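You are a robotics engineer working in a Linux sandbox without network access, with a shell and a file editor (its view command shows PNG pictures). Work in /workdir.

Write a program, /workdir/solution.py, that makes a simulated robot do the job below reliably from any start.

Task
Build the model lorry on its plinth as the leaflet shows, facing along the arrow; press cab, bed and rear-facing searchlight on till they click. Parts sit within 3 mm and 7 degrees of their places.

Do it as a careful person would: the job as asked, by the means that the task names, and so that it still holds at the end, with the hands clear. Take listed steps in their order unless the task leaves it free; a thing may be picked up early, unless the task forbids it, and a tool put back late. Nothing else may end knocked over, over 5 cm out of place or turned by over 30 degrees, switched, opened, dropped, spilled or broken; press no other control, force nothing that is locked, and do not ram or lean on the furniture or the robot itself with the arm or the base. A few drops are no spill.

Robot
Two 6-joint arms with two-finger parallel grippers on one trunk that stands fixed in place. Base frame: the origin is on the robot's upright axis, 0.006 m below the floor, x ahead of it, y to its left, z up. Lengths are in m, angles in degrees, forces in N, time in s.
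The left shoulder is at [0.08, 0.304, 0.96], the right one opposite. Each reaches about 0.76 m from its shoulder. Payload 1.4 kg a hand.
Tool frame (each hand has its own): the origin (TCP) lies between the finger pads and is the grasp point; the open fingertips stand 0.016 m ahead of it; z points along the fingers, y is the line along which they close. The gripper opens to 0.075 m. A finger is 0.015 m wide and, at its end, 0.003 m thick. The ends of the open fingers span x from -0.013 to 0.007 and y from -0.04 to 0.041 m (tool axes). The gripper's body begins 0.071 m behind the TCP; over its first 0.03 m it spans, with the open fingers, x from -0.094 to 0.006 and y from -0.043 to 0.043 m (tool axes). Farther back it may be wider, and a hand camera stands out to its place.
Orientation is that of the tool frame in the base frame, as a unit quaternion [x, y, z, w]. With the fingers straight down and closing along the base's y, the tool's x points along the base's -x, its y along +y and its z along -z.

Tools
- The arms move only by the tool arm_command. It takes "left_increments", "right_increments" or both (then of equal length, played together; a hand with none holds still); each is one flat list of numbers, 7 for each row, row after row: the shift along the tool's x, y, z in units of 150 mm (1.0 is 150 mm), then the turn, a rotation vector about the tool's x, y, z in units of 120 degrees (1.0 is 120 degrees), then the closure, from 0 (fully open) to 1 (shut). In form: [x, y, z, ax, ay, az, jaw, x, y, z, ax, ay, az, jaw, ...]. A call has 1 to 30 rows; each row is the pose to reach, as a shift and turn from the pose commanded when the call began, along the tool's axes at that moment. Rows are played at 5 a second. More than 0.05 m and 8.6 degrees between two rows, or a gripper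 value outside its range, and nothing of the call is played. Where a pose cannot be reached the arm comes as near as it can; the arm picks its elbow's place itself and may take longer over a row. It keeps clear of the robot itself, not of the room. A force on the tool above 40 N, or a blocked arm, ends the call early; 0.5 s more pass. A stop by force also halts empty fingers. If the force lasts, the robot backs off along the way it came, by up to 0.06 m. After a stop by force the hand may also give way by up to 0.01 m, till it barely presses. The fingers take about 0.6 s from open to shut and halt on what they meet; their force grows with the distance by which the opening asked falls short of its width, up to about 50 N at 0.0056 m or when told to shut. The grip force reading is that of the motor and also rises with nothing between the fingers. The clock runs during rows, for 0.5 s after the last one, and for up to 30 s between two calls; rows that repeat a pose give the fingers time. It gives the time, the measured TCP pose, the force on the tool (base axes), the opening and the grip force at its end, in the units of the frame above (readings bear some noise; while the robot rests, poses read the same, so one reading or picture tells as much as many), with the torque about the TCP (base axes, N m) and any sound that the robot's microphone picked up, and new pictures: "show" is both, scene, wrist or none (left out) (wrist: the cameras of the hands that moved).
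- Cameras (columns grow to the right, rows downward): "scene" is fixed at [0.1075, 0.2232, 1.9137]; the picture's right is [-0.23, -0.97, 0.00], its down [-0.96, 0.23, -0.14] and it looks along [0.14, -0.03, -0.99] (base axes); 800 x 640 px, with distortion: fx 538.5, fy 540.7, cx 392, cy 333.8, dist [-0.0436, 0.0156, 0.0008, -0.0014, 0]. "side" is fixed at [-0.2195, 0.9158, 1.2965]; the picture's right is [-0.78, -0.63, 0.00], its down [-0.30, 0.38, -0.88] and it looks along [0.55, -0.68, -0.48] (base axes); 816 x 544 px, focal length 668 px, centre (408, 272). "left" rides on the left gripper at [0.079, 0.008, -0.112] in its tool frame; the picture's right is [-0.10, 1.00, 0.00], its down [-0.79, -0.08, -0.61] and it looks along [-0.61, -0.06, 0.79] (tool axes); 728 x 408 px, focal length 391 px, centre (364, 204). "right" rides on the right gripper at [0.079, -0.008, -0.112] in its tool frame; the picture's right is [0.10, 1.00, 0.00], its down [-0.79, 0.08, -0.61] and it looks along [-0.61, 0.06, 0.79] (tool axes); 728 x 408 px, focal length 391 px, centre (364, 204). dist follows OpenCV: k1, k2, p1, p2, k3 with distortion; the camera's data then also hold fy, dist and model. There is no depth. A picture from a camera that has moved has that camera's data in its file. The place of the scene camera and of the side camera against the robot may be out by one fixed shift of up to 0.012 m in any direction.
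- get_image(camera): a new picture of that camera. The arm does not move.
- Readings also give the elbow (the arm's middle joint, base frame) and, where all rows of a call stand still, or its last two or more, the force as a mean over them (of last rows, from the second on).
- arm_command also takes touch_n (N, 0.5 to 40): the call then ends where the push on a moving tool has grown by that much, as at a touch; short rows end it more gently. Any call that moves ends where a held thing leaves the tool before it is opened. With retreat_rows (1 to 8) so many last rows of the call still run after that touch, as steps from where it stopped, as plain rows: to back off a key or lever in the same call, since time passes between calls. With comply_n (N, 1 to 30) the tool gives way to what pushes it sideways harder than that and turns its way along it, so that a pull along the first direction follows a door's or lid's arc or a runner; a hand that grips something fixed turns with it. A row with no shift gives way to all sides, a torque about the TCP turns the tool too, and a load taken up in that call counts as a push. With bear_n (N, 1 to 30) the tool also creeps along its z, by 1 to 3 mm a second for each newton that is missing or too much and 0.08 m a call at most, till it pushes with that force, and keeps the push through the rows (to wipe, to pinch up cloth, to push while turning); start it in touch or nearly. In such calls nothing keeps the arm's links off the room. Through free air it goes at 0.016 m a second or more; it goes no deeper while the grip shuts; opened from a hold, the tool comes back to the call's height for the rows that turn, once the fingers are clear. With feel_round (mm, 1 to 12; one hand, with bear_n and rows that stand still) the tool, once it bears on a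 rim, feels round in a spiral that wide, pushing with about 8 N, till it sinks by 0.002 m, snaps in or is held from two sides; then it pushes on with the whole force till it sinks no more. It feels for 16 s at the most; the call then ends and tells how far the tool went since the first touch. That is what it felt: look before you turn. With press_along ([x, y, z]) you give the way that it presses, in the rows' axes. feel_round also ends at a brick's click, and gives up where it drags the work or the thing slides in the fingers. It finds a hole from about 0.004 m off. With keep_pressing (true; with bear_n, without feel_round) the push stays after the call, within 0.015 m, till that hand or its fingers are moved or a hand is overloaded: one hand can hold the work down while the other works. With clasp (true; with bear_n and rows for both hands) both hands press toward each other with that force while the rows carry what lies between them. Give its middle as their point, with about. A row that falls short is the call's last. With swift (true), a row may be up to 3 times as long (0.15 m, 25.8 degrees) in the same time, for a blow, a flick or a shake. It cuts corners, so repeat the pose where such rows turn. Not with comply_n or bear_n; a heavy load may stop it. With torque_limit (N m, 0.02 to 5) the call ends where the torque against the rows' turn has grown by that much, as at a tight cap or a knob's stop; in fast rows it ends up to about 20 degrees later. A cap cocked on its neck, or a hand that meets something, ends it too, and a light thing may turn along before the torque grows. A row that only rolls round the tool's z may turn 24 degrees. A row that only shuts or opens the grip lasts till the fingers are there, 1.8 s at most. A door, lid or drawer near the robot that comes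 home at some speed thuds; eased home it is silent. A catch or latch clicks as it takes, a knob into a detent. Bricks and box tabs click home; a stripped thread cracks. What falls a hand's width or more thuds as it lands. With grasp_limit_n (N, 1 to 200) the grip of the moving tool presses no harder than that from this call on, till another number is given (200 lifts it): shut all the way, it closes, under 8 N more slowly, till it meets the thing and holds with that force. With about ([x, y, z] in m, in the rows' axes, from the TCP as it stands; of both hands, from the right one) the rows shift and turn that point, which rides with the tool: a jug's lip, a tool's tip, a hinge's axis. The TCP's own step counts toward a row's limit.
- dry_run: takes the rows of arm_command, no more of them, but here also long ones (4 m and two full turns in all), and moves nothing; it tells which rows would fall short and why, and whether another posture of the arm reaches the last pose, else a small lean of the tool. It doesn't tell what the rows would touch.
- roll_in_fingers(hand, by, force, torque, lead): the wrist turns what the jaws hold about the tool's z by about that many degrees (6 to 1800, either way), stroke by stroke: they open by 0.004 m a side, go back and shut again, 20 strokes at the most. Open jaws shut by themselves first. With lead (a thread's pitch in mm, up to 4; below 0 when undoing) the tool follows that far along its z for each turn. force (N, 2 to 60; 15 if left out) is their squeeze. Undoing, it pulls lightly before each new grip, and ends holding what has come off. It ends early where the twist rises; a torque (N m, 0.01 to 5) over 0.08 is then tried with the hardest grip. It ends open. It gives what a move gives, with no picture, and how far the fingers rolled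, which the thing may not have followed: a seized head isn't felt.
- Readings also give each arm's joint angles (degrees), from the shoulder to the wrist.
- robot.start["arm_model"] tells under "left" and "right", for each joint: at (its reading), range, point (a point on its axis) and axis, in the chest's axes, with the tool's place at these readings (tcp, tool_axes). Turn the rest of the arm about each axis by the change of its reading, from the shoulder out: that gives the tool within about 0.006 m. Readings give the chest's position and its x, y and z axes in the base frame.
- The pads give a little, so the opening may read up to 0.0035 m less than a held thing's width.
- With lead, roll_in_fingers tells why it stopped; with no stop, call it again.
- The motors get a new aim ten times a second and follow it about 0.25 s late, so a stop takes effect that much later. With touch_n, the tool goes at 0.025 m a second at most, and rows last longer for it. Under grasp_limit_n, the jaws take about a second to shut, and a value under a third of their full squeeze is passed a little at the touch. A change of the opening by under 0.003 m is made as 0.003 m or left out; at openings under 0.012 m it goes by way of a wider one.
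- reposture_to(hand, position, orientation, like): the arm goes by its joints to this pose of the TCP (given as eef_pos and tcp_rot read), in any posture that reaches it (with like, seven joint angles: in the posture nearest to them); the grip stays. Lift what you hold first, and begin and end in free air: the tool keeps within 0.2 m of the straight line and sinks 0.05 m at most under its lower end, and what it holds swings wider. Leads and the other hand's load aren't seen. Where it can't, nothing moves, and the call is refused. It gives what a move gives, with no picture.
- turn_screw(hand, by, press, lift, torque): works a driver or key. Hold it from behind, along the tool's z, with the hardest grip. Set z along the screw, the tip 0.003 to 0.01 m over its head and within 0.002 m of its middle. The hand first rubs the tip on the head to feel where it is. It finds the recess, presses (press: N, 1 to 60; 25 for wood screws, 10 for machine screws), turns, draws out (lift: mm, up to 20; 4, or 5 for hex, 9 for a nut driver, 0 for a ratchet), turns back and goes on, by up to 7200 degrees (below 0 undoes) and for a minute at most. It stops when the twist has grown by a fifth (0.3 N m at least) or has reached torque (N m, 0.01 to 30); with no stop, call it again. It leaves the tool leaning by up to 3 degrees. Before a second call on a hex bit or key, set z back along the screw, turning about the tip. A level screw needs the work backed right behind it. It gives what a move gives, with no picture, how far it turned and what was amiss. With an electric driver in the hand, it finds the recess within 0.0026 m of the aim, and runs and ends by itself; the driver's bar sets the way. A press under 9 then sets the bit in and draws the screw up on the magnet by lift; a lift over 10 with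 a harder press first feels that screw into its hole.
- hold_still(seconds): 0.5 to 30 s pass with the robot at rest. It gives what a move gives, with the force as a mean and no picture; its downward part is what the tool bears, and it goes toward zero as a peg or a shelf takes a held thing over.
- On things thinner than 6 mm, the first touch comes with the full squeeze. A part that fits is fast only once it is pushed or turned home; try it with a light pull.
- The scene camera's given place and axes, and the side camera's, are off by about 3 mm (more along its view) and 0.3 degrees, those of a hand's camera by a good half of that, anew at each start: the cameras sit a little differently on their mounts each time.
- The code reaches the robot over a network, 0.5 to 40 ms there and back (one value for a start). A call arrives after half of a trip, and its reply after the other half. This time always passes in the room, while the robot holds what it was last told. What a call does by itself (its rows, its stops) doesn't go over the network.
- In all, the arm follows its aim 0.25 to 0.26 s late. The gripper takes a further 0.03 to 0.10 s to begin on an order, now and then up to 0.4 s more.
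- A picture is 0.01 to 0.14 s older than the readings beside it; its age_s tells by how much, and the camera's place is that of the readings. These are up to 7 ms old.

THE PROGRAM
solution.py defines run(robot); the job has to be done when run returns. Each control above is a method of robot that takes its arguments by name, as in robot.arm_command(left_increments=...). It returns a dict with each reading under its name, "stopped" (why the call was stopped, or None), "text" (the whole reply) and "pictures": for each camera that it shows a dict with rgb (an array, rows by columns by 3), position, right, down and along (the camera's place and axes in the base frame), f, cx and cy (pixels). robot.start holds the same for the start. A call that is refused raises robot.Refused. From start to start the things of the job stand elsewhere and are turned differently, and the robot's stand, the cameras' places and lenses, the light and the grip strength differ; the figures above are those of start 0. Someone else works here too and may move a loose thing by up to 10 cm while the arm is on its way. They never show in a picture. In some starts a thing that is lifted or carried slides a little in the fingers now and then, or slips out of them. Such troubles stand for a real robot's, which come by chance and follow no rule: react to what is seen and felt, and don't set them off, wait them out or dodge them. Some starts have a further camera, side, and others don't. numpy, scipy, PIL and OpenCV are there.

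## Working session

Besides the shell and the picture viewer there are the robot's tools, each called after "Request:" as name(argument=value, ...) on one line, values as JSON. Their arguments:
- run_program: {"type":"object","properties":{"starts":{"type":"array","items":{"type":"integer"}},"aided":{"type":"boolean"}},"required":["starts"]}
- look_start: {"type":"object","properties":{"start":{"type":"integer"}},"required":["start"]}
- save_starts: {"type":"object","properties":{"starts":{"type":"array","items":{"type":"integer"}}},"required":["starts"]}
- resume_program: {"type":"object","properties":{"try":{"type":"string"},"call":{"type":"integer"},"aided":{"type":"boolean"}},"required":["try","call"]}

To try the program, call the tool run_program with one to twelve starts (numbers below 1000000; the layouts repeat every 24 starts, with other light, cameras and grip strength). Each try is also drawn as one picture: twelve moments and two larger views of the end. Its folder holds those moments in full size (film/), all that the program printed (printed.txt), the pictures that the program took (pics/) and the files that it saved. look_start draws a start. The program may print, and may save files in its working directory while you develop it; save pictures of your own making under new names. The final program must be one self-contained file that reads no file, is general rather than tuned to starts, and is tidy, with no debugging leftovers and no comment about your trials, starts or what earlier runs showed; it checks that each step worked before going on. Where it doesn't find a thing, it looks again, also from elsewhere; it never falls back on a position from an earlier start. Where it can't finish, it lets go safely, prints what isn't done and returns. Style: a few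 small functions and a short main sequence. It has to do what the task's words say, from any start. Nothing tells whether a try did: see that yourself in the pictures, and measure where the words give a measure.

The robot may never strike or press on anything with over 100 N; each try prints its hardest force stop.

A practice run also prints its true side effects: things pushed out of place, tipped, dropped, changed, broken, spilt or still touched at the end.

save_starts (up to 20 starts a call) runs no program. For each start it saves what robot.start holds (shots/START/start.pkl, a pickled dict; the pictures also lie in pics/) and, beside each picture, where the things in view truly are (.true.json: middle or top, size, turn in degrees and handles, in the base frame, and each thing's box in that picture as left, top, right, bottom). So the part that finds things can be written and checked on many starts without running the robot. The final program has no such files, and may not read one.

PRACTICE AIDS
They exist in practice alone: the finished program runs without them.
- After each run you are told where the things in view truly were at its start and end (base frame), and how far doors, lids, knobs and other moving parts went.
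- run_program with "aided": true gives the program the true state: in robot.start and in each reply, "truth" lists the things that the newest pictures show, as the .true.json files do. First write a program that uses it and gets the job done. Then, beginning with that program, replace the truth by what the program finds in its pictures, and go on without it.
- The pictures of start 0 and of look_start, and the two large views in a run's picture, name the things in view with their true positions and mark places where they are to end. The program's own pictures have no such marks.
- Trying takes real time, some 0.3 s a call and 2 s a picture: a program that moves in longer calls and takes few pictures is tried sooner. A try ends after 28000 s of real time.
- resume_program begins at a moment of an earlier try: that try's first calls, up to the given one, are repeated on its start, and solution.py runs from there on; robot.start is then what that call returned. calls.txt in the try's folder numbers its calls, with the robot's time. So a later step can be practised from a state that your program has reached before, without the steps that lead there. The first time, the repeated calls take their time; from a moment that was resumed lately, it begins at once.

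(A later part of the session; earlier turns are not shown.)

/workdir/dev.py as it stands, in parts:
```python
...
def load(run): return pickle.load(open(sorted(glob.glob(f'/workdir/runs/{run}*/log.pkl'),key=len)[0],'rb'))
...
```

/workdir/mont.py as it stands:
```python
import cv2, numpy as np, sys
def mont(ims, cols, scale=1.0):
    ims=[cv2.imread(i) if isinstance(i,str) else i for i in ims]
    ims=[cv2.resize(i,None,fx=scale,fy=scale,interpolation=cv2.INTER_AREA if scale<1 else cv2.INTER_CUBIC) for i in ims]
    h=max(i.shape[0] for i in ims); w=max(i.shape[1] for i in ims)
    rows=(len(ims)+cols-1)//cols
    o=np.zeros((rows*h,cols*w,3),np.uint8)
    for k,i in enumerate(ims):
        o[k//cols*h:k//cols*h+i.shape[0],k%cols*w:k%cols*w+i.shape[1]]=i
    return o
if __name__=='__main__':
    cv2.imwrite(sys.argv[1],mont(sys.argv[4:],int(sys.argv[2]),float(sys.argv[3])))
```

```bash
cd /workdir && cat src/i_work.py src/z_main.py tracer.py lg.py rp.py ov.py; ls runs | tail -20
```

```text
# ---------------------------------------------------------------- handling the parts

SLIDE = spread((4, 0.3, 4), (1, 8, 1))


class Seat:
    """Where a part belongs on its carrier, and how it gets there.

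    It enters `depth` above its place, by an opening of half length `span` that lies `foot` above its
    own origin, and has to be aimed within about `within`. It comes down `aside` of a close neighbour.
    """

    def __init__(self, name, carrier, local, depth, span, foot=0.0, within=0.5, aside=(0, 0), clicks=False):
        self.name, self.carrier, self.local, self.depth, self.span = name, carrier, local, depth, span
        self.foot, self.within, self.aside, self.clicks = foot, within, aside, clicks
        self.part = None

    @property
    def T(self):
        return self.carrier.T @ self.local

    def miss(self, part):
        """The step from the seat to the part, in the carrier's axes."""
        return between(self.local, inv(self.carrier.T) @ part.like(self.T))


def leaflet_steps(bench):
    base, frame, bed_ = bench["plinth"], bench["chassis"], bench["bed"]
    return [*[Seat("axle", base, shift(x, 0, 21), 1.5, 30, -21, 0.6) for x in (AXLES[0], AXLES[2], AXLES[1])],
            Seat("chassis", base, shift(0, 0, 39.7), 13, 80, -25, 0.6),
            Seat("bonnet", frame, shift(76), 8.5, 20),
            Seat("radiator", frame, shift(107.6), 8.5, 20, aside=(4, 0)),
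            Seat("cab", frame, shift(28.35), 8.5, 20, aside=(-4, 0), clicks=True),
            Seat("bed", frame, shift(-58), 8.5, 30, aside=(-4, 0), clicks=True),
            Seat("spare wheel", bed_, shift(-18.7, 0, 23.7), 18, 3, -7),
            *[Seat("side board", bed_, shift(2.7, y, 30.7), 15.7, 50, -14, 0.4, (-3, 0)) for y in (-40.2, 40.2)],
            Seat("tail board", bed_, shift(-54.1, 0, 30.7) @ turn(Z, 90), 15.7, 33, -14, 0.4),
            Seat("searchlight", bed_, shift(23.5, 0, 32.1), 8.5, 12, clicks=True)]


def backward(tool):
    """Directions in which open fingers can leave a part."""
    return [-(tool @ turn(Y, angle))[:3, 2] for angle in (0, 30, -30)]


def tolerance(mm, degrees):
    return np.linalg.inv(np.sqrt(spread(mm, degrees)))


def give_room(bench, arm):
    for other in bench.arms:
        if other is not arm:
            park(bench, other)


def see_held(bench, arm, part, picture):
    """Measures how a part sits in the fingers."""
    if arm.gap < 1:
        part.parent = None
        raise Trouble(f"the {part.name} slipped out")
    part.loosen(spread((0.15, 0.03, 0.15), (0.1, 0.4, 0.1)))
    return bench.see(picture, part, SLIDE)


def pick(bench, part, move):
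    arm, hold = move.arm, inv(part.T) @ move.start @ move.grip.tool
    give_room(bench, arm)
    arm.open_to(move.grip.opening)
    outside = way_out(bench, arm, part.T @ hold, backward(part.T @ hold))
    travel(bench, arm, joints_for(arm.base, outside))
    for goal, mm in ((inv(part.T) @ outside, (3, 2, 5)), (hold, (2, 1.5, 2)), (hold, (1.8, 1.2, 1.8))):
        if not bench.see(bench.snap(arm), part, lying(3, 5)):
            raise Trouble(f"the {part.name} is not where it was")
        if apart(arm.T, part.T @ goal)[0] > 8:
            arm.glide(part.T @ goal, 6)
        arm.settle(part.T @ goal, tolerance(mm, (2, 2.5, 2)) @ np.kron(np.eye(2), arm.T[:3, :3].T), 10)
    arm.open_to(move.grip.width + 3)
    arm.open_to(0)
    trace("gripped", arm.gap, move.grip.width, between(hold, inv(part.T) @ arm.T) * DEG)
    if not -4 < arm.gap - move.grip.width < 3:
        raise Trouble(f"the grip on the {part.name} failed")
    planned = inv(move.grip.tool)
    local = nudged(planned, between(planned, inv(arm.T) @ part.like(arm.T @ planned)) * (1, 0, 1, 0, 1, 0))
    part.attach(arm, arm.T @ local, spread((0.6, 1.2, 0.6), 1.2))
    arm.glide(way_out(bench, arm, arm.T, [Z]), 5)
    see_held(bench, arm, part, bench.snap(arm))


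def measure(bench, arm, part, seat):
    """Sees the held part and its carrier in one picture."""
    picture = bench.snap(arm)
    seen = see_held(bench, arm, part, picture)
    if seat.carrier is bench.table:
        return seen
    if seat.carrier is not bench["plinth"]:
        bench["chassis"].loosen(spread((0.4, 0.3, 0.02), (0.02, 0.02, 0.15)))
    return bench.see(picture, seat.carrier, ARM_DOUBT, arm if seat.carrier is bench["plinth"] else bench["chassis"]) and seen


def hover(arm, part, seat, tool):
    """Settles just above the seat's entry, on the arc by which the shoulder will lower the part."""
    entry = shift(0, 0, seat.depth) @ tool
    foot = seat.T[:3, 3] + (seat.depth + seat.foot) * Z
    arc = arm.jacobian(arm.joints, foot)[:3, 1]
    shear = np.eye(6)
    shear[:2, 2] = -arc[:2] / arc[2]
    tilt = min(2.2, 90 / part.shape.hull.radius)
    weights = tolerance((seat.within, seat.within, 2.2), (tilt, tilt, np.degrees(seat.within / seat.span)))
    return arm.settle(shift(*3.5 * arc / arc[2]) @ entry, weights @ shear @ lever(foot - entry[:3, 3]))


def push(force, sway=0.0):
    """Forces that grow to a downward push and then sway round."""
    rising = [(0, 0, -force * k / 4) for k in (0, 0.5, 1, 2, 3, 4)]
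    circling = [(sway * np.cos(a), sway * np.sin(a), -force) for a in np.arange(8 if sway else 0) * np.pi / 4]
    return np.array(rising + circling + rising[-1:])


def insert(bench, part, seat, move):
    """Carries the part over its seat and lowers it in, trying anew where it lands on the rim."""
    arm, end, random = move.arm, inv(seat.T) @ move.end, np.random.default_rng(len(bench.belief.cov))
    end = min(part.kind.twins, key=lambda twin: apart(twin, end)[1])
    tool = lambda x=0, y=0, z=0: shift(*seat.carrier.T[:3, :3] @ (x, y, z)) @ seat.T @ end @ inv(part.local)
    travel(bench, arm, joints_for(arm.base, way_out(bench, arm, tool(*seat.aside, seat.depth), [Z])))
    measure(bench, arm, part, seat)
    for attempt in range(8):
        arm.glide(tool(*seat.aside, seat.depth + 6), 5)
        off = random.normal(size=2) * min(0.25 * attempt, 0.9)
        for round_ in range(4):
            measure(bench, arm, part, seat)
            if not hover(arm, part, seat, tool(*off)):
                break
        trace("hover", seat.miss(part) * DEG)
        arm.sink(seat.miss(part)[2] - seat.depth + 3)
        trace("sunk", seat.miss(part) * DEG)
        if seat.miss(part)[2] > max(seat.depth - 3, 1):
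            arm.sink(6, shaking=seat.depth > 0)
            trace("bore", seat.miss(part) * DEG)
        if 1 < seat.miss(part)[2] < seat.depth - 2:
            arm.bear(tool(), push(5, 1.5))
            trace("bore2", seat.miss(part) * DEG)
        measure(bench, arm, part, seat)
        trace("LOWERED", part.name, attempt, seat.miss(part) * DEG)
        if seat.miss(part)[2] < (5 if seat.clicks or not seat.depth else 2):
            return
    raise Trouble(f"the {part.name} does not go in")


def press(arm, part, seat):
    """Pushes harder and harder till the click is heard."""
    before = arm.clicks
    for low, high in ((5, 12), (12, 18), (18, 24), (24, 29), (29, 33)):
        arm.bear(shift(0, 0, -0.5) @ arm.T, np.linspace(low, high, 4)[:, None] * -Z)
        trace("pressed", high, seat.miss(part) * DEG, _D.last[arm.side + "_wrist_force"])
        if arm.clicks > before:
            break
    return arm.clicks > before


def let_go(bench, arm, part, seat, opening):
    arm.relax()
    here = part.T
    arm.open_to(arm.gap + 4)
    arm.open_to(opening)
    part.attach(seat.carrier, here, spread(1, 2))
    arm.glide(way_out(bench, arm, arm.T, backward(arm.T)), 5)


def mount(bench, seat, taken):
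    part = min((t for t in bench.all(seat.name) if t not in taken), key=lambda t: norm(t.centre - seat.T[:3, 3]))
    for _ in range(6):
        try:
            survey(bench)
            inspect(bench, part)
            move = plan(bench, part, seat.T)
            pick(bench, part, move)
        except Trouble as trouble:
            trace("TROUBLE", trouble)
            if "not where" not in str(trouble):
                raise
            continue
        place = seat if move.final else Seat(part.name, bench.table, inv(bench.table.T) @ move.end, 0, 40, within=3)
        insert(bench, part, place, move)
        if place.clicks:
            press(move.arm, part, seat)
        let_go(bench, move.arm, part, place, move.grip.opening)
        if move.final:
            picture = bench.snap(move.arm)
            part.parent, T = None, part.T
            bench["chassis"].loosen(spread((0.4, 0.3, 0.02), (0.02, 0.02, 0.15)))
            part.attach(bench.table, T, spread(1, 2))
            bench.see(picture, seat.carrier)
            bench.see(picture, part)
            trace("PLACED", part.name, seat.miss(part) * DEG)
            if norm(seat.miss(part)[:3]) < 3:
                part.attach(seat.carrier, part.T if seat.carrier is bench["plinth"] else seat.T, spread(0.3, 0.3))
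                seat.part = part
                return
    raise Trouble(f"the {part.name} is not on")


def run(robot):
    bench = Bench(robot)
    get_ready(bench)
    seats = leaflet_steps(bench)
    for seat in seats:
        mount(bench, seat, [s.part for s in seats])
    for arm in bench.arms:
        park(bench, arm)
import pickle,os,time,traceback
np.set_printoptions(precision=1,suppress=True,linewidth=200)
class _D: log=None; n=0; b=None; t0=time.time(); calls=0; sim=0; moves=[]
DEG=np.array([1,1,1,57.3,57.3,57.3])
def _w(*a): print('%4d %4d'%(_D.calls,time.time()-_D.t0),*a,file=_D.log,flush=True)
def _ov(p,bodies,others,label):
    pts,n,c=outline(p,list(bodies),list(others),most=400); uv=p.project(pts); H,W=p.rgb.shape[:2]
    if not len(uv): return
    x0,y0=np.maximum(uv.min(0)-25,0).astype(int); x1,y1=np.minimum(uv.max(0)+25,[W,H]).astype(int); s=min(400/(x1-x0),300/(y1-y0))
    im=cv2.resize(np.clip(np.maximum(p.rgb[y0:y1,x0:x1,::-1],0)**.8*215,0,255).astype(np.uint8),None,fx=s,fy=s,interpolation=cv2.INTER_CUBIC)
    for u,v in (uv-[x0,y0]+.5)*s-.5: cv2.circle(im,(int(round(u*8)),int(round(v*8))),3,(0,0,255),-1,cv2.LINE_AA,3)
    im=im[::-1,::-1].copy(); cv2.putText(im,label,(2,14),0,.5,(255,0,0),2); _D.n+=1; cv2.imwrite('ov/%04d_%03d.jpg'%(_D.calls,_D.n),im)
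def state(b):
    F=b.belief.frames
    return dict(cov=b.belief.cov,frames=[(F.index(f.parent) if f.parent else None,f.local) for f in F],ground=b.ground,
      arms=[{k:v for k,v in a.__dict__.items() if isinstance(v,(np.ndarray,float,int,list))} for a in b.arms])
def trace(k,*a):
    if k=='see':
        p,t,f,o=a; _w('  see',getattr(p.frame.parent,'side','scene')[0],t.name,'%.2f'%f.score,f.count,between(t.T,f.T)*DEG); _ov(p,[(s,f.T@L) for s,L in o[0]],o[1],'%d %s %.2f'%(_D.calls,t.name,f.score))
    elif k=='find':
        p,t,T,s,g=a; _w('  find',getattr(p.frame.parent,'side','scene')[0],t.name,' '.join('%.2f'%x for x in sorted([x[1] for x in g])[::-1][:3]),T[:3,3],T[2,:3]); _ov(p,[(t.shape,T)],[],'%d F %s %.2f'%(_D.calls,t.name,s))
    elif k=='snap': _D.b=a[0]; pickle.dump((a[1],state(a[0])),open('ov/%04d.pkl'%_D.calls,'wb'))
    elif k=='plan': _w('PLAN',a[0].name,'%.1f'%a[1],[(h[0].side[0],h[1].width,round(np.degrees(np.arccos(np.clip(-(T@h[1].tool)[2,2],-1,1))))) for h,T in a[2]])
    elif k=='note': r=a[0]; _D.moves.append((_D.calls,r.side,r.read,r.aim,np.r_[a[1][r.side+'_wrist_force'],a[1][r.side+'_torque']],r.bias,r.friction,r.gap))
    elif k=='settle': _w('    settle',a[0])
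    elif k=='data': _D.moves.append(a)
    else: _w(k,*[round(float(x),2) if isinstance(x,(float,np.floating)) else x for x in a])
class _R:
    def __init__(s,r): s.r=r; s.start=r.start; s.Refused=r.Refused
    def __getattr__(s,n):
        def f(**k):
            _D.calls+=1; r=getattr(s.r,n)(**k); _D.last=r
            if n!='get_image':
                x=[l for l in r['text'].split('\n') if not l.startswith(('time','left_','right_','chest')) and 'joints allow' not in l]
                if x: _w('  !!',' / '.join(x)[:300])
            return r
        return f
_run=run
def run(robot):
    os.makedirs('ov',exist_ok=True); _D.log=open('log.txt','w')
    try: _run(_R(robot))
    except Exception: _w(traceback.format_exc()); print(traceback.format_exc().split('\n')[-2])
    _w('END cpu',round(time.process_time())); pickle.dump(_D.moves,open('data.pkl','wb'))
import sys,re
# lg.py run from to [all]
run=sys.argv[1]; a=int(sys.argv[2]) if len(sys.argv)>2 else 0; b=int(sys.argv[3]) if len(sys.argv)>3 else 99999; full=len(sys.argv)>4
r,s=run.split('_'); n=0
for l in open(f'/workdir/runs/{int(r):03d}_start{s}/log.txt'):
    m=re.match(r' *(\d+) +(\d+) (.*)',l)
    if not m: 
        if b==99999 and (not l.startswith(' ') or 'File' in l): print(l.rstrip()[:160])
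        continue
    if not a<=int(m[1])<=b: continue
    t=re.sub(r'\s+',' ',m[3]).replace('[ ','[').replace(' ]',']').replace('. ',' ').replace('.]',']').strip()
    if t.startswith('settle') and not full: n+=1; continue
    if t.startswith('see') and not full:
        v=re.search(r'([01]\.\d\d) \d+ \[(.*)\]',t); x=[abs(float(k)) for k in v[2].split()]
        if float(v[1])>=.62 and max(x)<3: continue
    if t.startswith('find') and not full and float(re.search(r'(-?\d\.\d\d)|$',t)[1] or 0)>.35: continue
    if 'bottle' in t: continue
    print(m[1],('(s%d) '%(n-1) if n>1 else '')+t[:200]); n=0
from dev import *
import dev,json
class R: pass
def rdir(run): r,s=run.split('_'); return f'/workdir/runs/{int(r):03d}_start{s}'
def snaps(run): return [int(f[-8:-4]) for f in sorted(glob.glob(rdir(run)+'/ov/*.pkl'))]
def replay(run,call):
    d=rdir(run); S=snaps(run); call=max(c for c in S if c<=call); name,st=pickle.load(open(f'{d}/ov/{call:04d}.pkl','rb'))
    r=R(); r.start=pickle.load(open('/workdir/shots/0/start.pkl','rb')); b=Bench(r); F=b.belief.frames
    for f,(p,l) in zip(F,st['frames']): f.parent=None if p is None else F[p]; f.local=l
    b.belief.cov=st['cov']; b.ground=st['ground']
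    for a,x in zip(b.arms,st['arms']): a.__dict__.update(x)
    P=sorted([f for f in glob.glob(d+'/pics/*.png') if int(f.split('/')[-1].split('_')[0])>0],key=lambda f:int(f.split('/')[-1].split('_')[0]))
    f=P[S.index(call)]; assert name in f,(name,f); data=json.load(open(f[:-3]+'json')); data['rgb']=cv2.imread(f)[...,::-1]
    arm={'left':b.arms[0],'right':b.arms[1]}.get(name)
    return b,Picture(data,arm.camera if arm else b.overhead),arm
import sys,glob,cv2
from mont import mont
# ov.py cols scale run:call,call ...
fs=[]
for a in sys.argv[3:]:
    run,cs=a.split(':'); r,s=run.split('_')
    for c in cs.split(','):
        c,_,k=c.partition('.'); g=sorted(glob.glob(f'/workdir/runs/{int(r):03d}_start{s}/ov/{int(c):04d}_*.jpg')); fs+=[g[int(k)]] if k else g
cv2.imwrite('/workdir/v/a.png',mont(fs,int(sys.argv[1]),float(sys.argv[2])))
005_start2
005_start9
006_start16
006_start9
007_start16
008_start16
009_start0
009_start1
010_start0
010_start1
011_start0
011_start1
011_start2
011_start9
012_start2
012_start9
013_start0
013_start1
013_start2
013_start9
```

```bash
cd /workdir && python3 lg.py 13_2 560 | cut -c1-150 | head -150
```

```text
563 (s2) see r chassis 0.06 60 [-0.1 -0.3 0.1 0 -0 0]
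563 hover [-0.7 -0.4 11.3 -0.3 -0.1 0.1]
564 sunk [-1.8 1.1 7.8 0 0 -0]
565 bore [-0.7 2.5 4.2 0.6 -0.4 0.1]
566 bore2 [-1.6 2.4 4.2 0.5 -0.2 0.1]
567 see r chassis 0.50 62 [-0.3 -2.4 -0.1 0.2 -0 0.1]
567 LOWERED bed 3 [-1.6 2.4 4.3 0.5 -0.2 0.1]
568 pressed 12 [-1.1 3 4.1 0.6 -0.3 0] [4.4, 1.6, 13.6]
569 pressed 18 [-1.4 3.9 3.8 0.6 -0.3 0.1] [-4.2, -1.7, 15.8]
570 pressed 24 [-1.9 5.9 2.3 0.9 -0.3 0.1] [0.3, 0.7, 22.8]
571 pressed 29 [-2.3 7.4 -2.3 1.2 -0.3 0.1] [-0.2, 0.8, 28.1]
572 pressed 33 [-2.5 7.7 -2.6 1.2 -0.2 0.1] [3.4, 1.5, 31.6]
578 see r chassis 0.13 57 [-0.9 -0 -0.2 -0 0.1 0]
578 see r bed 0.88 970 [0.5 -0.1 -3.1 5.5 -0.1 -1.8]
578 PLACED bed [-0.8 2.5 1.2 -0.3 -6.1 -1.8]
584 PLAN spare wheel 21.8 [('l', 42, 0), ('r', 42, 10)]
595 (s5) gripped 41.2 42 [-0.2 -1 -1.2 0.9 0.2 -0.1]
597 doubted
597 see l spare wheel 0.82 389 [-0.3 0.9 -2.2 5.2 2 -0]
604 (s2) hover [3.3 -2.8 5 -0.6 -0.6 0.5]
605 sunk [-0 -0.3 -2.3 -0 0.3 0.5]
606 LOWERED spare wheel 0 [-0.1 -0.3 -2.3 -0 0.2 0.5]
617 PLAN spare wheel 9.8 [('r', 42, 11)]
632 (s6) gripped 40.9 42 [-0.3 -0.3 1.1 1.2 -0.7 -0.4]
637 doubted
637 see r bed 0.84 472 [-3 -0.4 0.5 5.5 0.5 -1.7]
644 (s5) hover [3 -0.8 21.6 -0.6 0.7 1.2]
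645 sunk [2.5 -0.8 18.1 -0.5 0.7 1.2]
646 bore [2.3 0.2 10.4 0.1 0.5 1.4]
647 bore2 [0.7 0.5 1.5 -0.2 -0.1 -0.1]
648 LOWERED spare wheel 0 [0.1 0.5 1.6 -0.2 -0 -0.1]
653 see r spare wheel 0.93 373 [-0.3 1.2 -1 -3.8 -0.7 0.1]
653 PLACED spare wheel [0.6 0.5 0.9 -0.7 3.6 -0]
658 see r side board 0.55 309 [0.9 0.1 0.1 -0.3 2.2 -0]
658 PLAN side board 11.4 [('r', 5, 36)]
662 see r side board 0.40 347 [-2.1 -1.2 0.7 0 -0.8 -0.2]
662 TROUBLE the side board is not where it was
668 see r side board 0.55 305 [0 0.1 0 0.1 -0.2 0]
668 PLAN side board 11.1 [('r', 5, 36)]
672 see r side board 0.53 376 [-1.7 -1 0.6 0.1 -0.7 -0]
675 (s2) see r side board 0.58 304 [0.8 0.6 0.2 0.3 -0.2 0.4]
677 see r side board 0.30 451 [0.5 0.3 0 0.1 -0.1 0.1]
677 TROUBLE the side board is not where it was
684 see r slotted block 0.61 1298 [0.2 0.3 -1.1 0.4 -0.1 0.2]
684 see r side board 0.55 357 [-0 0 0 0.1 0.2 -0]
684 PLAN side board 10.8 [('r', 5, 36)]
688 see r side board 0.51 374 [-0 -0 0.1 -0 0.1 0.1]
689 see r side board 0.52 375 [-0 0 0.1 -0 0.1 0]
691 see r side board 0.38 528 [-0.1 0 0.2 0.1 -0.1 0.2]
691 TROUBLE the side board is not where it was
698 see r side board 0.55 384 [0 -0.1 0 0.4 0.4 0]
698 PLAN side board 10.9 [('r', 5, 36)]
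702 see r side board 0.53 378 [-0.1 0.3 0.1 0 0.1 0.1]
704 (s1) see r side board 0.52 378 [-0.7 -0.1 0.5 0.1 -0.3 0]
707 (s1) see r side board 0.34 450 [0.6 0.2 0.1 0.1 -0.1 0.2]
707 TROUBLE the side board is not where it was
714 see r slotted block 0.61 1339 [0.2 0.4 -1.3 0.6 0.1 0.2]
714 see r side board 0.56 314 [0 -0 0 0.2 0.1 -0]
714 PLAN side board 10.8 [('r', 5, 36)]
718 see r side board 0.51 365 [-0.7 -1 0.3 0.1 -0.5 0]
720 (s1) see r side board 0.51 379 [-0.2 -0.1 0.2 0.1 -0.2 0]
722 see r side board 0.42 450 [1 0.3 0.1 0.1 -0 0.2]
722 TROUBLE the side board is not where it was
729 see r slotted block 0.61 1343 [0.1 0.3 -0.9 0.4 0 0.2]
729 see r side board 0.55 385 [-0 -0 0 0.1 0.2 -0]
729 PLAN side board 10.7 [('r', 5, 36)]
734 doubted
734 see r side board 0.55 329 [-0.7 0.1 0.1 0.8 -2.8 -0]
738 (s2) see r side board 0.43 451 [0.7 0.2 -0.2 0.2 -0.8 0.4]
738 TROUBLE the side board is not where it was
738 Traceback (most recent call last):
  File "solution.py", line 1620, in run
  File "solution.py", line 1573, in run
  File "solution.py", line 1565, in mount
<run_path>.Trouble: the side board is not on

738 END cpu 83
```

```bash
cd /workdir && ls runs/013_start2 runs/013_start2/film; ls runs/013* -d; ls runs/*.png | tail
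```

```text
runs/013_start2:
calls.txt
data.pkl
film
film.png
log.txt
ov
pics
printed.txt
solution.py

runs/013_start2/film:
00_0s.png
01_77s.png
02_138s.png
03_213s.png
04_314s.png
05_440s.png
06_610s.png
07_717s.png
08_881s.png
09_993s.png
10_1133s.png
11_1268s.png
runs/013_start0
runs/013_start1
runs/013_start2
runs/013_start9ls: cannot access 'runs/*.png': No such file or directory
```

```bash
cd /workdir && python3 lg.py 13_2 505 562 | cut -c1-150; python3 ov.py 4 1 13_2:563,578,637,648,658,662,677
```

```text
510 (s4) see r chassis 0.50 62 [0.6 -1.6 0.2 0.1 0.1 -0]
511 (s1) hover [0.2 -0.9 12.4 0.4 0.4 -0]
512 sunk [-0.1 0.1 7.5 0.9 0.5 -0]
513 bore [1.2 0.5 7.6 1.1 0.2 0.2]
514 see r chassis 0.54 63 [0.4 -0 0.1 0 0 0.1]
514 LOWERED bed 1 [1.3 0.9 7.5 1.1 0.1 0]
516 doubted
519 (s2) doubted
519 see r chassis 0.57 64 [0.9 -2.6 -0.6 0.1 -0 -0.1]
538 (s18) see r chassis 0.51 68 [-1 -2.5 -0.1 0.1 0 0]
545 (s6) see r chassis 0.18 67 [-0.5 -0.4 -0.1 0 0.1 0]
545 hover [-0.1 -1.8 13.9 0.4 -0.1 -0]
546 sunk [-0.8 -0.5 6.5 1.2 0.2 -0]
547 bore [0.5 -0.7 6.7 1.5 -0.3 0]
548 see r chassis 0.49 66 [-0.5 -1.2 -0.2 0 0.1 0.2]
548 LOWERED bed 2 [0.5 -0.7 6.7 1.5 -0.4 0]
550 see r chassis 0.53 56 [-0.1 0.5 -0 -0 -0 -0]
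559 (s8) doubted
559 see r chassis 0.50 61 [0.8 -2.2 2 0.1 0.1 0.1]
```

View /workdir/v/a.png

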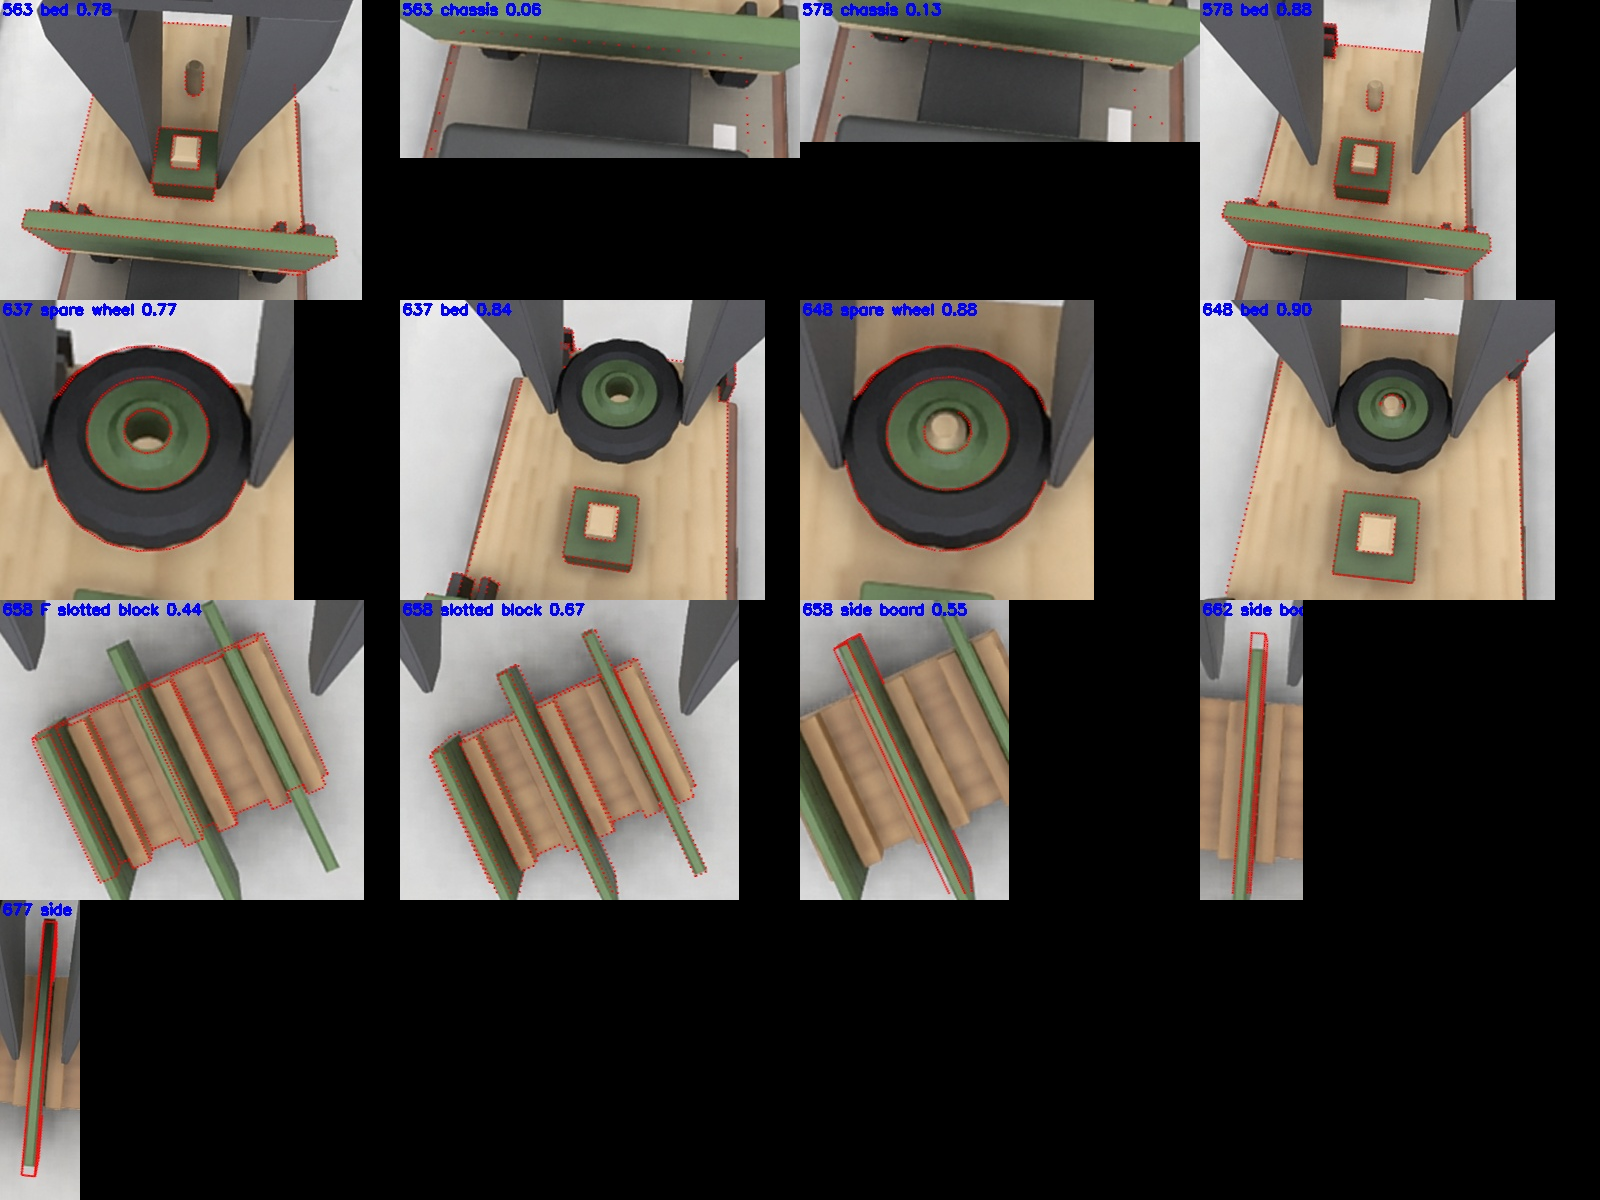

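View /workdir/runs/013_start2/film.png

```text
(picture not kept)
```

```bash
cd /workdir && ls shots/2 shots/2/pics; python3 - <<'E'
import json
t=json.load(open('/workdir/shots/2/pics/000_scene.true.json'))
t=t if isinstance(t,list) else t.get('things',t)
for x in t: print({k:v for k,v in x.items() if k!='box'})
E
cat dev.py pm.py | head -120; wc ba.py; tail -c 1500 runs/013_start2/printed.txt
```

```text
shots/2:
pics
start.pkl

shots/2/pics:
000_left.json
000_left.png
000_left.true.json
000_right.json
000_right.png
000_right.true.json
000_scene.json
000_scene.png
000_scene.true.json
000_side.json
000_side.png
000_side.true.json
{'name': 'wheel axle', 'centre': [0.561, 0.189, 0.762], 'size': [0.042, 0.098, 0.042], 'yaw': 67.0, 'tilt': 2, 'foot_top_z': [0.74, 0.783]}
{'name': 'wheel axle', 'centre': [0.48, 0.278, 0.761], 'size': [0.042, 0.098, 0.042], 'yaw': -98.0, 'tilt': 0, 'foot_top_z': [0.74, 0.782]}
{'name': 'wheel axle', 'centre': [0.475, 0.385, 0.761], 'size': [0.042, 0.098, 0.042], 'yaw': -166.0, 'tilt': 0, 'foot_top_z': [0.74, 0.782]}
{'name': 'lorry chassis', 'centre': [0.329, 0.327, 0.758], 'size': [0.236, 0.1, 0.035], 'yaw': -84.0, 'tilt': 0, 'foot_top_z': [0.74, 0.775]}
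{'name': 'model radiator', 'centre': [0.454, -0.306, 0.76], 'size': [0.017, 0.062, 0.04], 'yaw': 28.0, 'tilt': 0, 'foot_top_z': [0.74, 0.78]}
{'name': 'lorry bonnet', 'centre': [0.37, -0.345, 0.758], 'size': [0.047, 0.04, 0.036], 'yaw': -14.0, 'tilt': 0, 'foot_top_z': [0.74, 0.776]}
{'name': 'spare wheel', 'centre': [0.585, 0.279, 0.747], 'size': [0.042, 0.042, 0.014], 'yaw': 75.0, 'tilt': 0, 'foot_top_z': [0.74, 0.754]}
{'name': 'side board', 'centre': [0.528, -0.265, 0.762], 'size': [0.1, 0.005, 0.028], 'yaw': -75.0, 'tilt': 0, 'foot_top_z': [0.748, 0.776]}
{'name': 'side board', 'centre': [0.563, -0.256, 0.762], 'size': [0.1, 0.005, 0.028], 'yaw': -75.0, 'tilt': 0, 'foot_top_z': [0.748, 0.776]}
{'name': 'tail board', 'centre': [0.597, -0.246, 0.762], 'size': [0.067, 0.005, 0.028], 'yaw': -75.0, 'tilt': 0, 'foot_top_z': [0.748, 0.776]}
{'name': 'lorry cab', 'centre': [0.586, -0.449, 0.764], 'size': [0.051, 0.059, 0.066], 'yaw': 123.0, 'tilt': 86, 'foot_top_z': [0.736, 0.792]}
{'name': 'lorry bed', 'centre': [0.359, -0.064, 0.765], 'size': [0.119, 0.094, 0.05], 'yaw': 75.0, 'tilt': 0, 'foot_top_z': [0.74, 0.79]}
{'name': 'searchlight', 'centre': [0.341, -0.244, 0.758], 'size': [0.038, 0.042, 0.059], 'yaw': 135.0, 'tilt': 82, 'foot_top_z': [0.735, 0.781]}
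{'name': 'slotted block', 'centre': [0.563, -0.256, 0.749], 'size': [0.06, 0.1, 0.017], 'yaw': -75.0, 'tilt': 0, 'foot_top_z': [0.74, 0.757]}
import os
os.environ['OPENBLAS_NUM_THREADS']='1'
import glob,pickle,sys,time
from mont import mont
for f in sorted(glob.glob('/workdir/src/[a-y]_*.py')): exec(compile(open(f).read(),f,'exec'))
np.set_printoptions(precision=2,suppress=True,linewidth=170)
def load(run): return pickle.load(open(sorted(glob.glob(f'/workdir/runs/{run}*/log.pkl'),key=len)[0],'rb'))
def overlay(p,bodies,others=(),scale=3,crop=True,flip=True,pad=25,size=None):
    pts,n,c=outline(p,list(bodies),list(others),most=1500); uv=p.project(pts)
    H,W=p.rgb.shape[:2]
    if crop and len(uv): x0,y0=np.maximum(uv.min(0)-pad,0).astype(int); x1,y1=np.minimum(uv.max(0)+pad,[W,H]).astype(int)
    else: x0,y0,x1,y1=0,0,W,H
    if size: scale=min(size[0]/(x1-x0),size[1]/(y1-y0))
    im=cv2.resize(np.clip(np.maximum(p.rgb[y0:y1,x0:x1,::-1],0)**.8*215,0,255).astype(np.uint8),None,fx=scale,fy=scale,interpolation=cv2.INTER_CUBIC)
    for u,v in (uv-[x0,y0]+.5)*scale-.5: cv2.circle(im,(int(round(u*8)),int(round(v*8))),5,(0,0,255),-1,cv2.LINE_AA,3)
    return im[::-1,::-1].copy() if flip else im

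def trace(*a): pass
from dev import *
import json,os
D=json.load(open('dims.json')) if os.path.exists('dims.json') else {}
USED=[]
class P:
    def __init__(s,n): s.n=n
    def __call__(s,k,v=None):
        k=s.n+'.'+k
        if k not in D: D[k]=v
        if k not in USED: USED.append(k)
        return D[k]
def plinth():
    V=P('plinth'); h=V('h',12)
    S=[rounded(both(V('L',139)),both(V('W',67)),(-h,-.2),V('r',2),BROWN),box(both(V('fl',135)),both(V('fw',63)),(-.2,0),FELT)]
    for x in (V('x1',80),V('x2',-37),V('x1')-164):
        for s in (1,-1):
            S+=[box(both(V('cl',17),x),(s*V('cy0',50.5),s*V('cy1',54.5)),(0,V('ch',3)),WOOD)]
            S+=[box((x+k*V('cx0',13),x+k*V('cx1',17)),(s*V('cy2',35),s*V('cy0')),(0,V('ch2',3)),WOOD) for k in (1,-1)]
    y=V('ay',41.5)
    S+=[box((V('a0',-5),V('a1',25)),both(V('aw',4.5),y),(0,.1),WHITE),prism([(V('a1'),y-V('ah',10)),(V('a1'),y+V('ah')),(V('a2',47),y)],(0,.1),WHITE)]
    S+=[box((s*139,s*V('tab',161)),both(V('tw',12)),(-h,2-h),(.8,.8,.84)) for s in (1,-1)]
    return Shape(S)
def axle():
    V=P('axle'); S=[lathe([(V('r',6),-V('c0',27)),(V('r'),V('c0'))],IRON,turn(X,90))]
    for s in (1,-1):
        T=turn(X,90*s); a,b,c,R=V('t0',34),49,V('tc',3),V('R',21)
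        S+=[lathe([(V('cr',10),V('c0')),(V('cr'),a)],IRON,T),lathe([(V('R2',19),a),(R,a+c),(R,b-c),(V('R2'),b)],BLACK,T),lathe([(V('hr',12),b),(V('hr'),b+.1)],GREEN,T)]
    return Shape(S)
def chassis():
    V=P('chassis'); t=V('t',12); w=V('w',25); h=V('h',8); b=V('b',1.5)
    S=[box((V('x0',-108.5),V('x1',119)),both(w),(-t,0),IRON),box((V('x1'),V('x2',125.5)),both(V('bw',40)),(V('bz0',-10),V('bz1',-3)),IRON)]
    for n,x,l,ww in (('bed',-58,31,9),('cab',V('cabx',33),9,15),('bon',76,13,8),('rad',V('radx',112.5),3.5,12)):
        S+=[tenon(both(V(n+'l',l),x),both(V(n+'w',ww)),(0,h),b,WOOD)]
    arc=[(V('f%dx'%i,x),V('f%dz'%i,z)) for i,(x,z) in enumerate([(14,-9),(50,-9),(63,4),(80,8),(97,3),(108,-9)])]
    for s in (1,-1):
        for i,(p,q) in enumerate(zip(arc,arc[1:])):
            S+=[Solid([(x,s*y,z-d) for x,z in (p,q) for y in (w if i==0 else V('fy0',26),V('fy1',50)) for d in (0,1.5)],GREEN)]
        for x in (78,-38,-86):
            S+=[box((x+V('kx',0)+k*V('k0',6.5),x+V('kx')+k*V('k1',12.5)),(s*V('ky0',15),s*V('ky1',24)),(-V('kz',26),-t),BLACK) for k in (1,-1)]
    return Shape(S)
def bonnet():
    V=P('bonnet'); w=V('w',20);h=V('h',35.5)
    S=[rounded(both(23.5),both(w),(0,h),V('r',4),GREEN),box((V('s0',-21),V('s1',21)),both(V('sw',.8)),(h,h+.4),IRON)]
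    for s in (1,-1): S+=[box(both(V('lw',.9),V('lx',0)+V('ls',4.5)*k),(s*w,s*(w+.2)),(V('l0',9),V('l1',23)),BLACK) for k in range(-3,4)]
    return Shape(S)
def radiator():
    V=P('rad'); t=V('t',7.5);h=V('h',38)
    S=[rounded(both(t),both(V('w',21)),(0,h),V('r',3),GREEN),lathe([(V('cr',3),h),(V('cr'),V('ch',40))],BRASS,shift(V('cx',0)),12),
       box((t,t+.3),both(V('gw',15)),(V('g0',4),V('g1',33)),(.5,.5,.5))]
    for s in (1,-1):
        T=shift(0,s*26,V('lz',26))@turn(Y,90)
        S+=[lathe([(V('lr',5),V('l0',1)),(V('lr'),V('l1',9))],BLACK,T,12),lathe([(V('er',4.3),V('l1')),(V('er'),V('l1')+.5)],CREAM,T,12)]
    return Shape(S)
def cab():
    V=P('cab'); l=V('l',23);w=V('w',28);h=V('h',62)
    S=[rounded(both(l),both(w),(0,h+1),V('r',3),GREEN),rounded((V('r0',-24),V('r1',27)),both(V('rw',29.5)),(h,66),V('rr',1.5),IRON),
       box((V('s0',-10),V('s1',10)),both(V('sw',16)),(-.1,0),(.15,.25,.12))]
    for s in (1,-1):
        S+=[box((V('w0',-10),V('w1',18)),(s*w,s*(w+.2)),(V('wz0',38),V('wz1',57)),GLASS),box((l,l+.2),(s*V('f0',2),s*V('f1',24)),(V('fz0',40),V('fz1',57)),GLASS)]
        T=shift(V('sx',2),s*w,V('sz',20))@turn(X,90)
        S+=[prism([(0,V('sr',9)),(-2.9,0),(2.9,0)],both(.2),RED,T@turn(Z,72*k)) for k in range(5)]
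    return Shape(S)
def bed():
    V=P('bed'); f=V('f',15);w=V('w',47);x0=-59.5;x1=59.5;hb=V('hb',54); px=V('px',28);ph=V('ph',31); k=V('k',33)
    S=[box((x0,x1),both(w),(V('f0',10),f),WOOD),box((hb,x1),both(w),(f,50),GREEN),box((V('u0',-38),V('u1',38)),both(V('uw',16)),(0,V('f0')),BLACK),
       box(both(V('pw',12),px),both(V('pw')),(f,ph),GREEN),tenon(both(V('tw',5),px),both(V('tw')),(ph,V('th',39)),1.2,WOOD),
       lathe([(V('gr',3.5),f),(V('gr'),V('gh',35)-2),(V('gr')-1.2,V('gh'))],WOOD,shift(V('gx',-18)),12)]
    for s in (1,-1):
        for a,b in ((V('y0',33.5),V('y1',36.5)),(V('y2',43.5),V('y3',46.5))):
            S+=[box((V('fx',48),hb),(s*a,s*b),(f,V('k2',33)),BLACK),box((V('x2',-49),V('rx',-41)),(s*a,s*b),(f,k),BLACK)]
        S+=[box((x0,V('x3',-47)),(s*V('y4',35),s*V('y3')),(f,k),BLACK)]
        S+=[box(x,(s*V('y5',28),s*V('y4')),(f,k),BLACK) for x in ((x0,V('x1',-56.5)),(V('x2'),V('x4',-46)))]
    return Shape(S)
def light():
    V=P('light'); b=V('b',12);bh=V('bh',12);yw=V('yw',20);yi=V('yi',17);t=V('t',6);pz=V('pz',40)
    T=shift(V('dx',0),0,V('dz',40))@turn(Y,-V('ang',65)); r=V('dr',16); d1=V('d1',13)
    S=[rounded(both(b),both(b),(0,bh),V('r',2),GREY),box(both(t),both(yw),(V('y0',13),V('y1',16)),GREY),
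       lathe([(V('dr0',14),V('d0',-13)),(V('dr1',16),V('d0')+V('dc',3)),(r,d1)],GREY,T),lathe([(16,d1),(16,d1+V('rim',1))],BRASS,T),lathe([(V('lr',14),d1),(V('lr'),d1+V('rim')+.2)],CREAM,T),
       box(both(V('s',6)),both(V('s')),(-.1,0),IRON)]
    for s in (1,-1):
        S+=[box(both(t),(s*yi,s*yw),(V('y1'),V('y2',44)),GREY),lathe([(3,yw),(3,yw+1)],BRASS,shift(0,0,pz)@turn(X,90*s),12)]
    return Shape(S)
def spare():
    V=P('spare'); c=V('c',3)
    return Shape([lathe([(V('R2',19),0),(21,c),(21,14-c),(V('R2'),14)],BLACK),lathe([(V('hr',12),-.1),(V('hr'),14.1)],GREEN),lathe([(V('o',4.5),-.2),(V('o'),14.2)],(.1,.12,.1),facets=12)])
def block():
    V=P('block'); S=[box(both(V('l',30)),both(V('w',50)),(0,V('h',8)),OAK)]
    for k,l in ((-1,50),(0,50),(1,33.5)):
        S+=[box(both(V('l')),(36*k+s*V('r0',3.2),36*k+s*V('r1',11)),(V('h'),V('rh',17)),OAK) for s in (1,-1)]
        S+=[box(both(l),both(V('t',2.5),36*k),(8,V('top',36)),GREEN)]
    return Shape(S)
  61  227 4311 ba.py
<run_path>.Trouble: the side board is not on
```

```bash
cd /workdir && cat ba.py mont.py; ls runs/013_start2/pics | wc -l; ls
```

```text
from pm import *
from scipy.spatial import cKDTree
def masked(l):
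    h=list(l['pictures'])[0]; return Picture(l['pictures'][h]),h
def fingers(gap):
    S=[]
    for s in (1,-1):
        S+=[Solid([(x,s*(gap/2+y),z) for x,y,z in [(6,-3,19),(-7,-3,19),(6,6,19),(-7,6,19),(9,-3,-60),(-94,-3,-60),(9,28,-60),(-94,28,-60)]],BLACK)]
    return Shape(S+[box((-94,8),both(50),(-85,-55),BLACK)])
def tool(l,h): return pose(Rotation.from_quat(l[h+'_tcp_rot']).as_matrix(),1000*np.array(l[h+'_eef_pos']))
def render(p,bodies,box_,st):
    u,v=np.meshgrid(np.arange(box_[0],box_[2],st)+(st-1)/2,np.arange(box_[1],box_[3],st)+(st-1)/2)
    d,c,w=cast(bodies,p.eye,p.rays(np.c_[u.ravel(),v.ravel()])); return c.reshape(*u.shape,3),w.reshape(u.shape)
def coarse(p,shape,T,others,rad=72,st=4):
    H,W=p.rgb.shape[:2]
    im=tone(cv2.resize(p.rgb,None,fx=1/st,fy=1/st,interpolation=cv2.INTER_AREA)); free=render(p,others,(0,0,W,H),st)[1]<0
    best=(-1e9,)
    for roll in (-5,0,5):
        T2=nudged(T,np.r_[0,0,0,p.T[:3,2]*np.radians(roll)])
        c,w=render(p,[(shape,T2)],(-rad,-rad,W+rad,H+rad),st); t=tone(c); bg=tone(TABLE)
        m=(w>=0).astype(np.float32); f=free.astype(np.float32)
        sc=2*cv2.matchTemplate((t-bg),(im-bg)*f[...,None],cv2.TM_CCORR)-cv2.matchTemplate(((t-bg)**2).sum(-1),f,cv2.TM_CCORR)
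        j,i=np.unravel_index(sc.argmax(),sc.shape)
        if sc.max()>best[0]: best=(sc.max(),T2,np.array([rad-i*st,rad-j*st]))
    _,T,d=best; c=apply(T,shape.hull.centre); uv=np.clip(p.project(c),0,[W,H]); a,b=p.rays([uv,uv+d])
    return shift(*p.eye)@pose(rot(np.cross(a,b)))@shift(*-p.eye)@T
def init(build,logs,place):
    sh=build(); out=[]
    for l in logs:
        p,h=masked(l); oth=[(fingers(l[h+'_finger_gap']*1000),tool(l,h))]
        T=coarse(p,sh,place(l),oth); C=shift(*sh.hull.centre)
        f=Fit(p,[(sh,inv(C))],T@C,spread(5,4),oth,(14,10,8,4)); out.append(dict(p=p,T=f.T@inv(C),oth=oth,l=l,h=h,score=f.score))
    print('init',np.array([o['score'] for o in out])); return out
def adjust(build,views,reaches=(7,6,5,4,3,3),fixed=(),sig=1.5):
    USED.clear(); build(); keys=[k for k in USED if k.split('.')[1] not in fixed]; v0=np.array([D[k] for k in keys],float)
    for reach in reaches:
        sh=build(); dE=[]
        for k in keys:
            D[k]+=.02; s2=build(); D[k]-=.02
            dE.append(np.concatenate([(b.points[cKDTree(b.points).query(a.edges)[1]]-a.edges)/.02 for a,b in zip(sh.solids,s2.solids)]))
        dE=np.array(dE); dE[np.abs(dE)>8]=0; n=len(keys); H=np.eye(n)/sig**2; g=(v0-[D[k] for k in keys])/sig**2; res=[]
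        for v in views:
            p=v['p']; C=shift(*sh.hull.centre); f=Fit(p,[(sh,inv(C))],v['T']@C,spread(3,2),v['oth'],(reach+2,3)); T=v['T']=f.T@inv(C); v['score']=f.score; v['fit']=f
            if f.score<.3: continue
            pts,nr,col=outline(p,[(sh,T)],v['oth']); sc,off=edge_scores(p,p.project(pts),nr,col,reach); J=edge_motion(p,pts,nr,T[:3,3])
            vote=sc/(1+(off/(reach/2.5))**2)**2; b=vote.argmax(1); r=np.arange(len(b)); w=vote[r,b]; e=off[r,b]
            q=apply(inv(T),pts); A=sh.edges[:,0];B=sh.edges[:,1]-A
            t=np.clip((q@B.T-(A*B).sum(1))/(B*B).sum(1),0,1); d2=(q*q).sum(1)[:,None]-2*q@A.T+(A*A).sum(1)-2*t*(q@B.T-(A*B).sum(1))+t*t*(B*B).sum(1)
            k=d2.argmin(1); t=t[r,k]; dp=dE[:,k,0]*(1-t)[:,None]+dE[:,k,1]*t[:,None]
            K=np.einsum('pnc,nc->np',dp,J[:,:3]@T[:3,:3]); Hjj=np.linalg.inv((J.T*w)@J+1e-3*np.eye(6)); Hkj=(K.T*w)@J
            H+=(K.T*w)@K-Hkj@Hjj@Hkj.T; g+=(K.T*w)@e-Hkj@Hjj@((J.T*w)@e); res.append(np.sqrt((w*e*e).sum()/w.sum()))
        for k,d in zip(keys,np.linalg.solve(H,g)): D[k]=float(D[k]+d)
    sd=np.sqrt(np.diag(np.linalg.inv(H)))
    print('rms %.2f'%np.mean(res),'scores',np.array([v['score'] for v in views])); print(' '.join('%s=%.2f%s'%(k.split('.')[1],D[k],'?' if s>.3 else '') for k,s in zip(keys,sd)))
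    json.dump(D,open('dims.json','w'))
def sheet(build,views,size=(460,330)): sh=build(); return [overlay(v['p'],[(sh,v['T'])],v['oth'],size=size,pad=10) for v in views]
def logs(run,*tags): return [l for l in load(run) if l.get('pictures') and l['tag'] in tags]
def truth(name,local,i=0):
    def f(l):
        t=[t for t in l['truth'] if t['name']==name][i]; return shift(*np.array(t['centre'])*1000)@turn(Z,t['yaw'])@local
    return f
import cv2, numpy as np, sys
def mont(ims, cols, scale=1.0):
    ims=[cv2.imread(i) if isinstance(i,str) else i for i in ims]
    ims=[cv2.resize(i,None,fx=scale,fy=scale,interpolation=cv2.INTER_AREA if scale<1 else cv2.INTER_CUBIC) for i in ims]
    h=max(i.shape[0] for i in ims); w=max(i.shape[1] for i in ims)
    rows=(len(ims)+cols-1)//cols
    o=np.zeros((rows*h,cols*w,3),np.uint8)
    for k,i in enumerate(ims):
        o[k//cols*h:k//cols*h+i.shape[0],k%cols*w:k%cols*w+i.shape[1]]=i
    return o
if __name__=='__main__':
    cv2.imwrite(sys.argv[1],mont(sys.argv[4:],int(sys.argv[2]),float(sys.argv[3])))
412
an1.py
an2.py
an3.py
an4.py
an5.py
an6.py
an7.py
avg.py
ba.py
base0.py
build.py
cal0.py
cal1.py
cal2.py
cal3.py
dev.py
dims.json
ed.py
ex1.py
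ex2.py
ex3.py
ex4.py
ex5.py
ex6.py
fing.py
jd.py
k0.py
k1.py
lay.py
lf.py
lf2.py
lg.py
mont.py
obs1.pkl
obs2.pkl
ortho.py
ov.py
pics
plot.py
pm.py
rp.py
runs
shots
show.py
solution.py
src
start0
t1.py
t2.py
t3.py
t4.py
t5.py
t6.py
tracer.py
v
x1.py
x2.py
```

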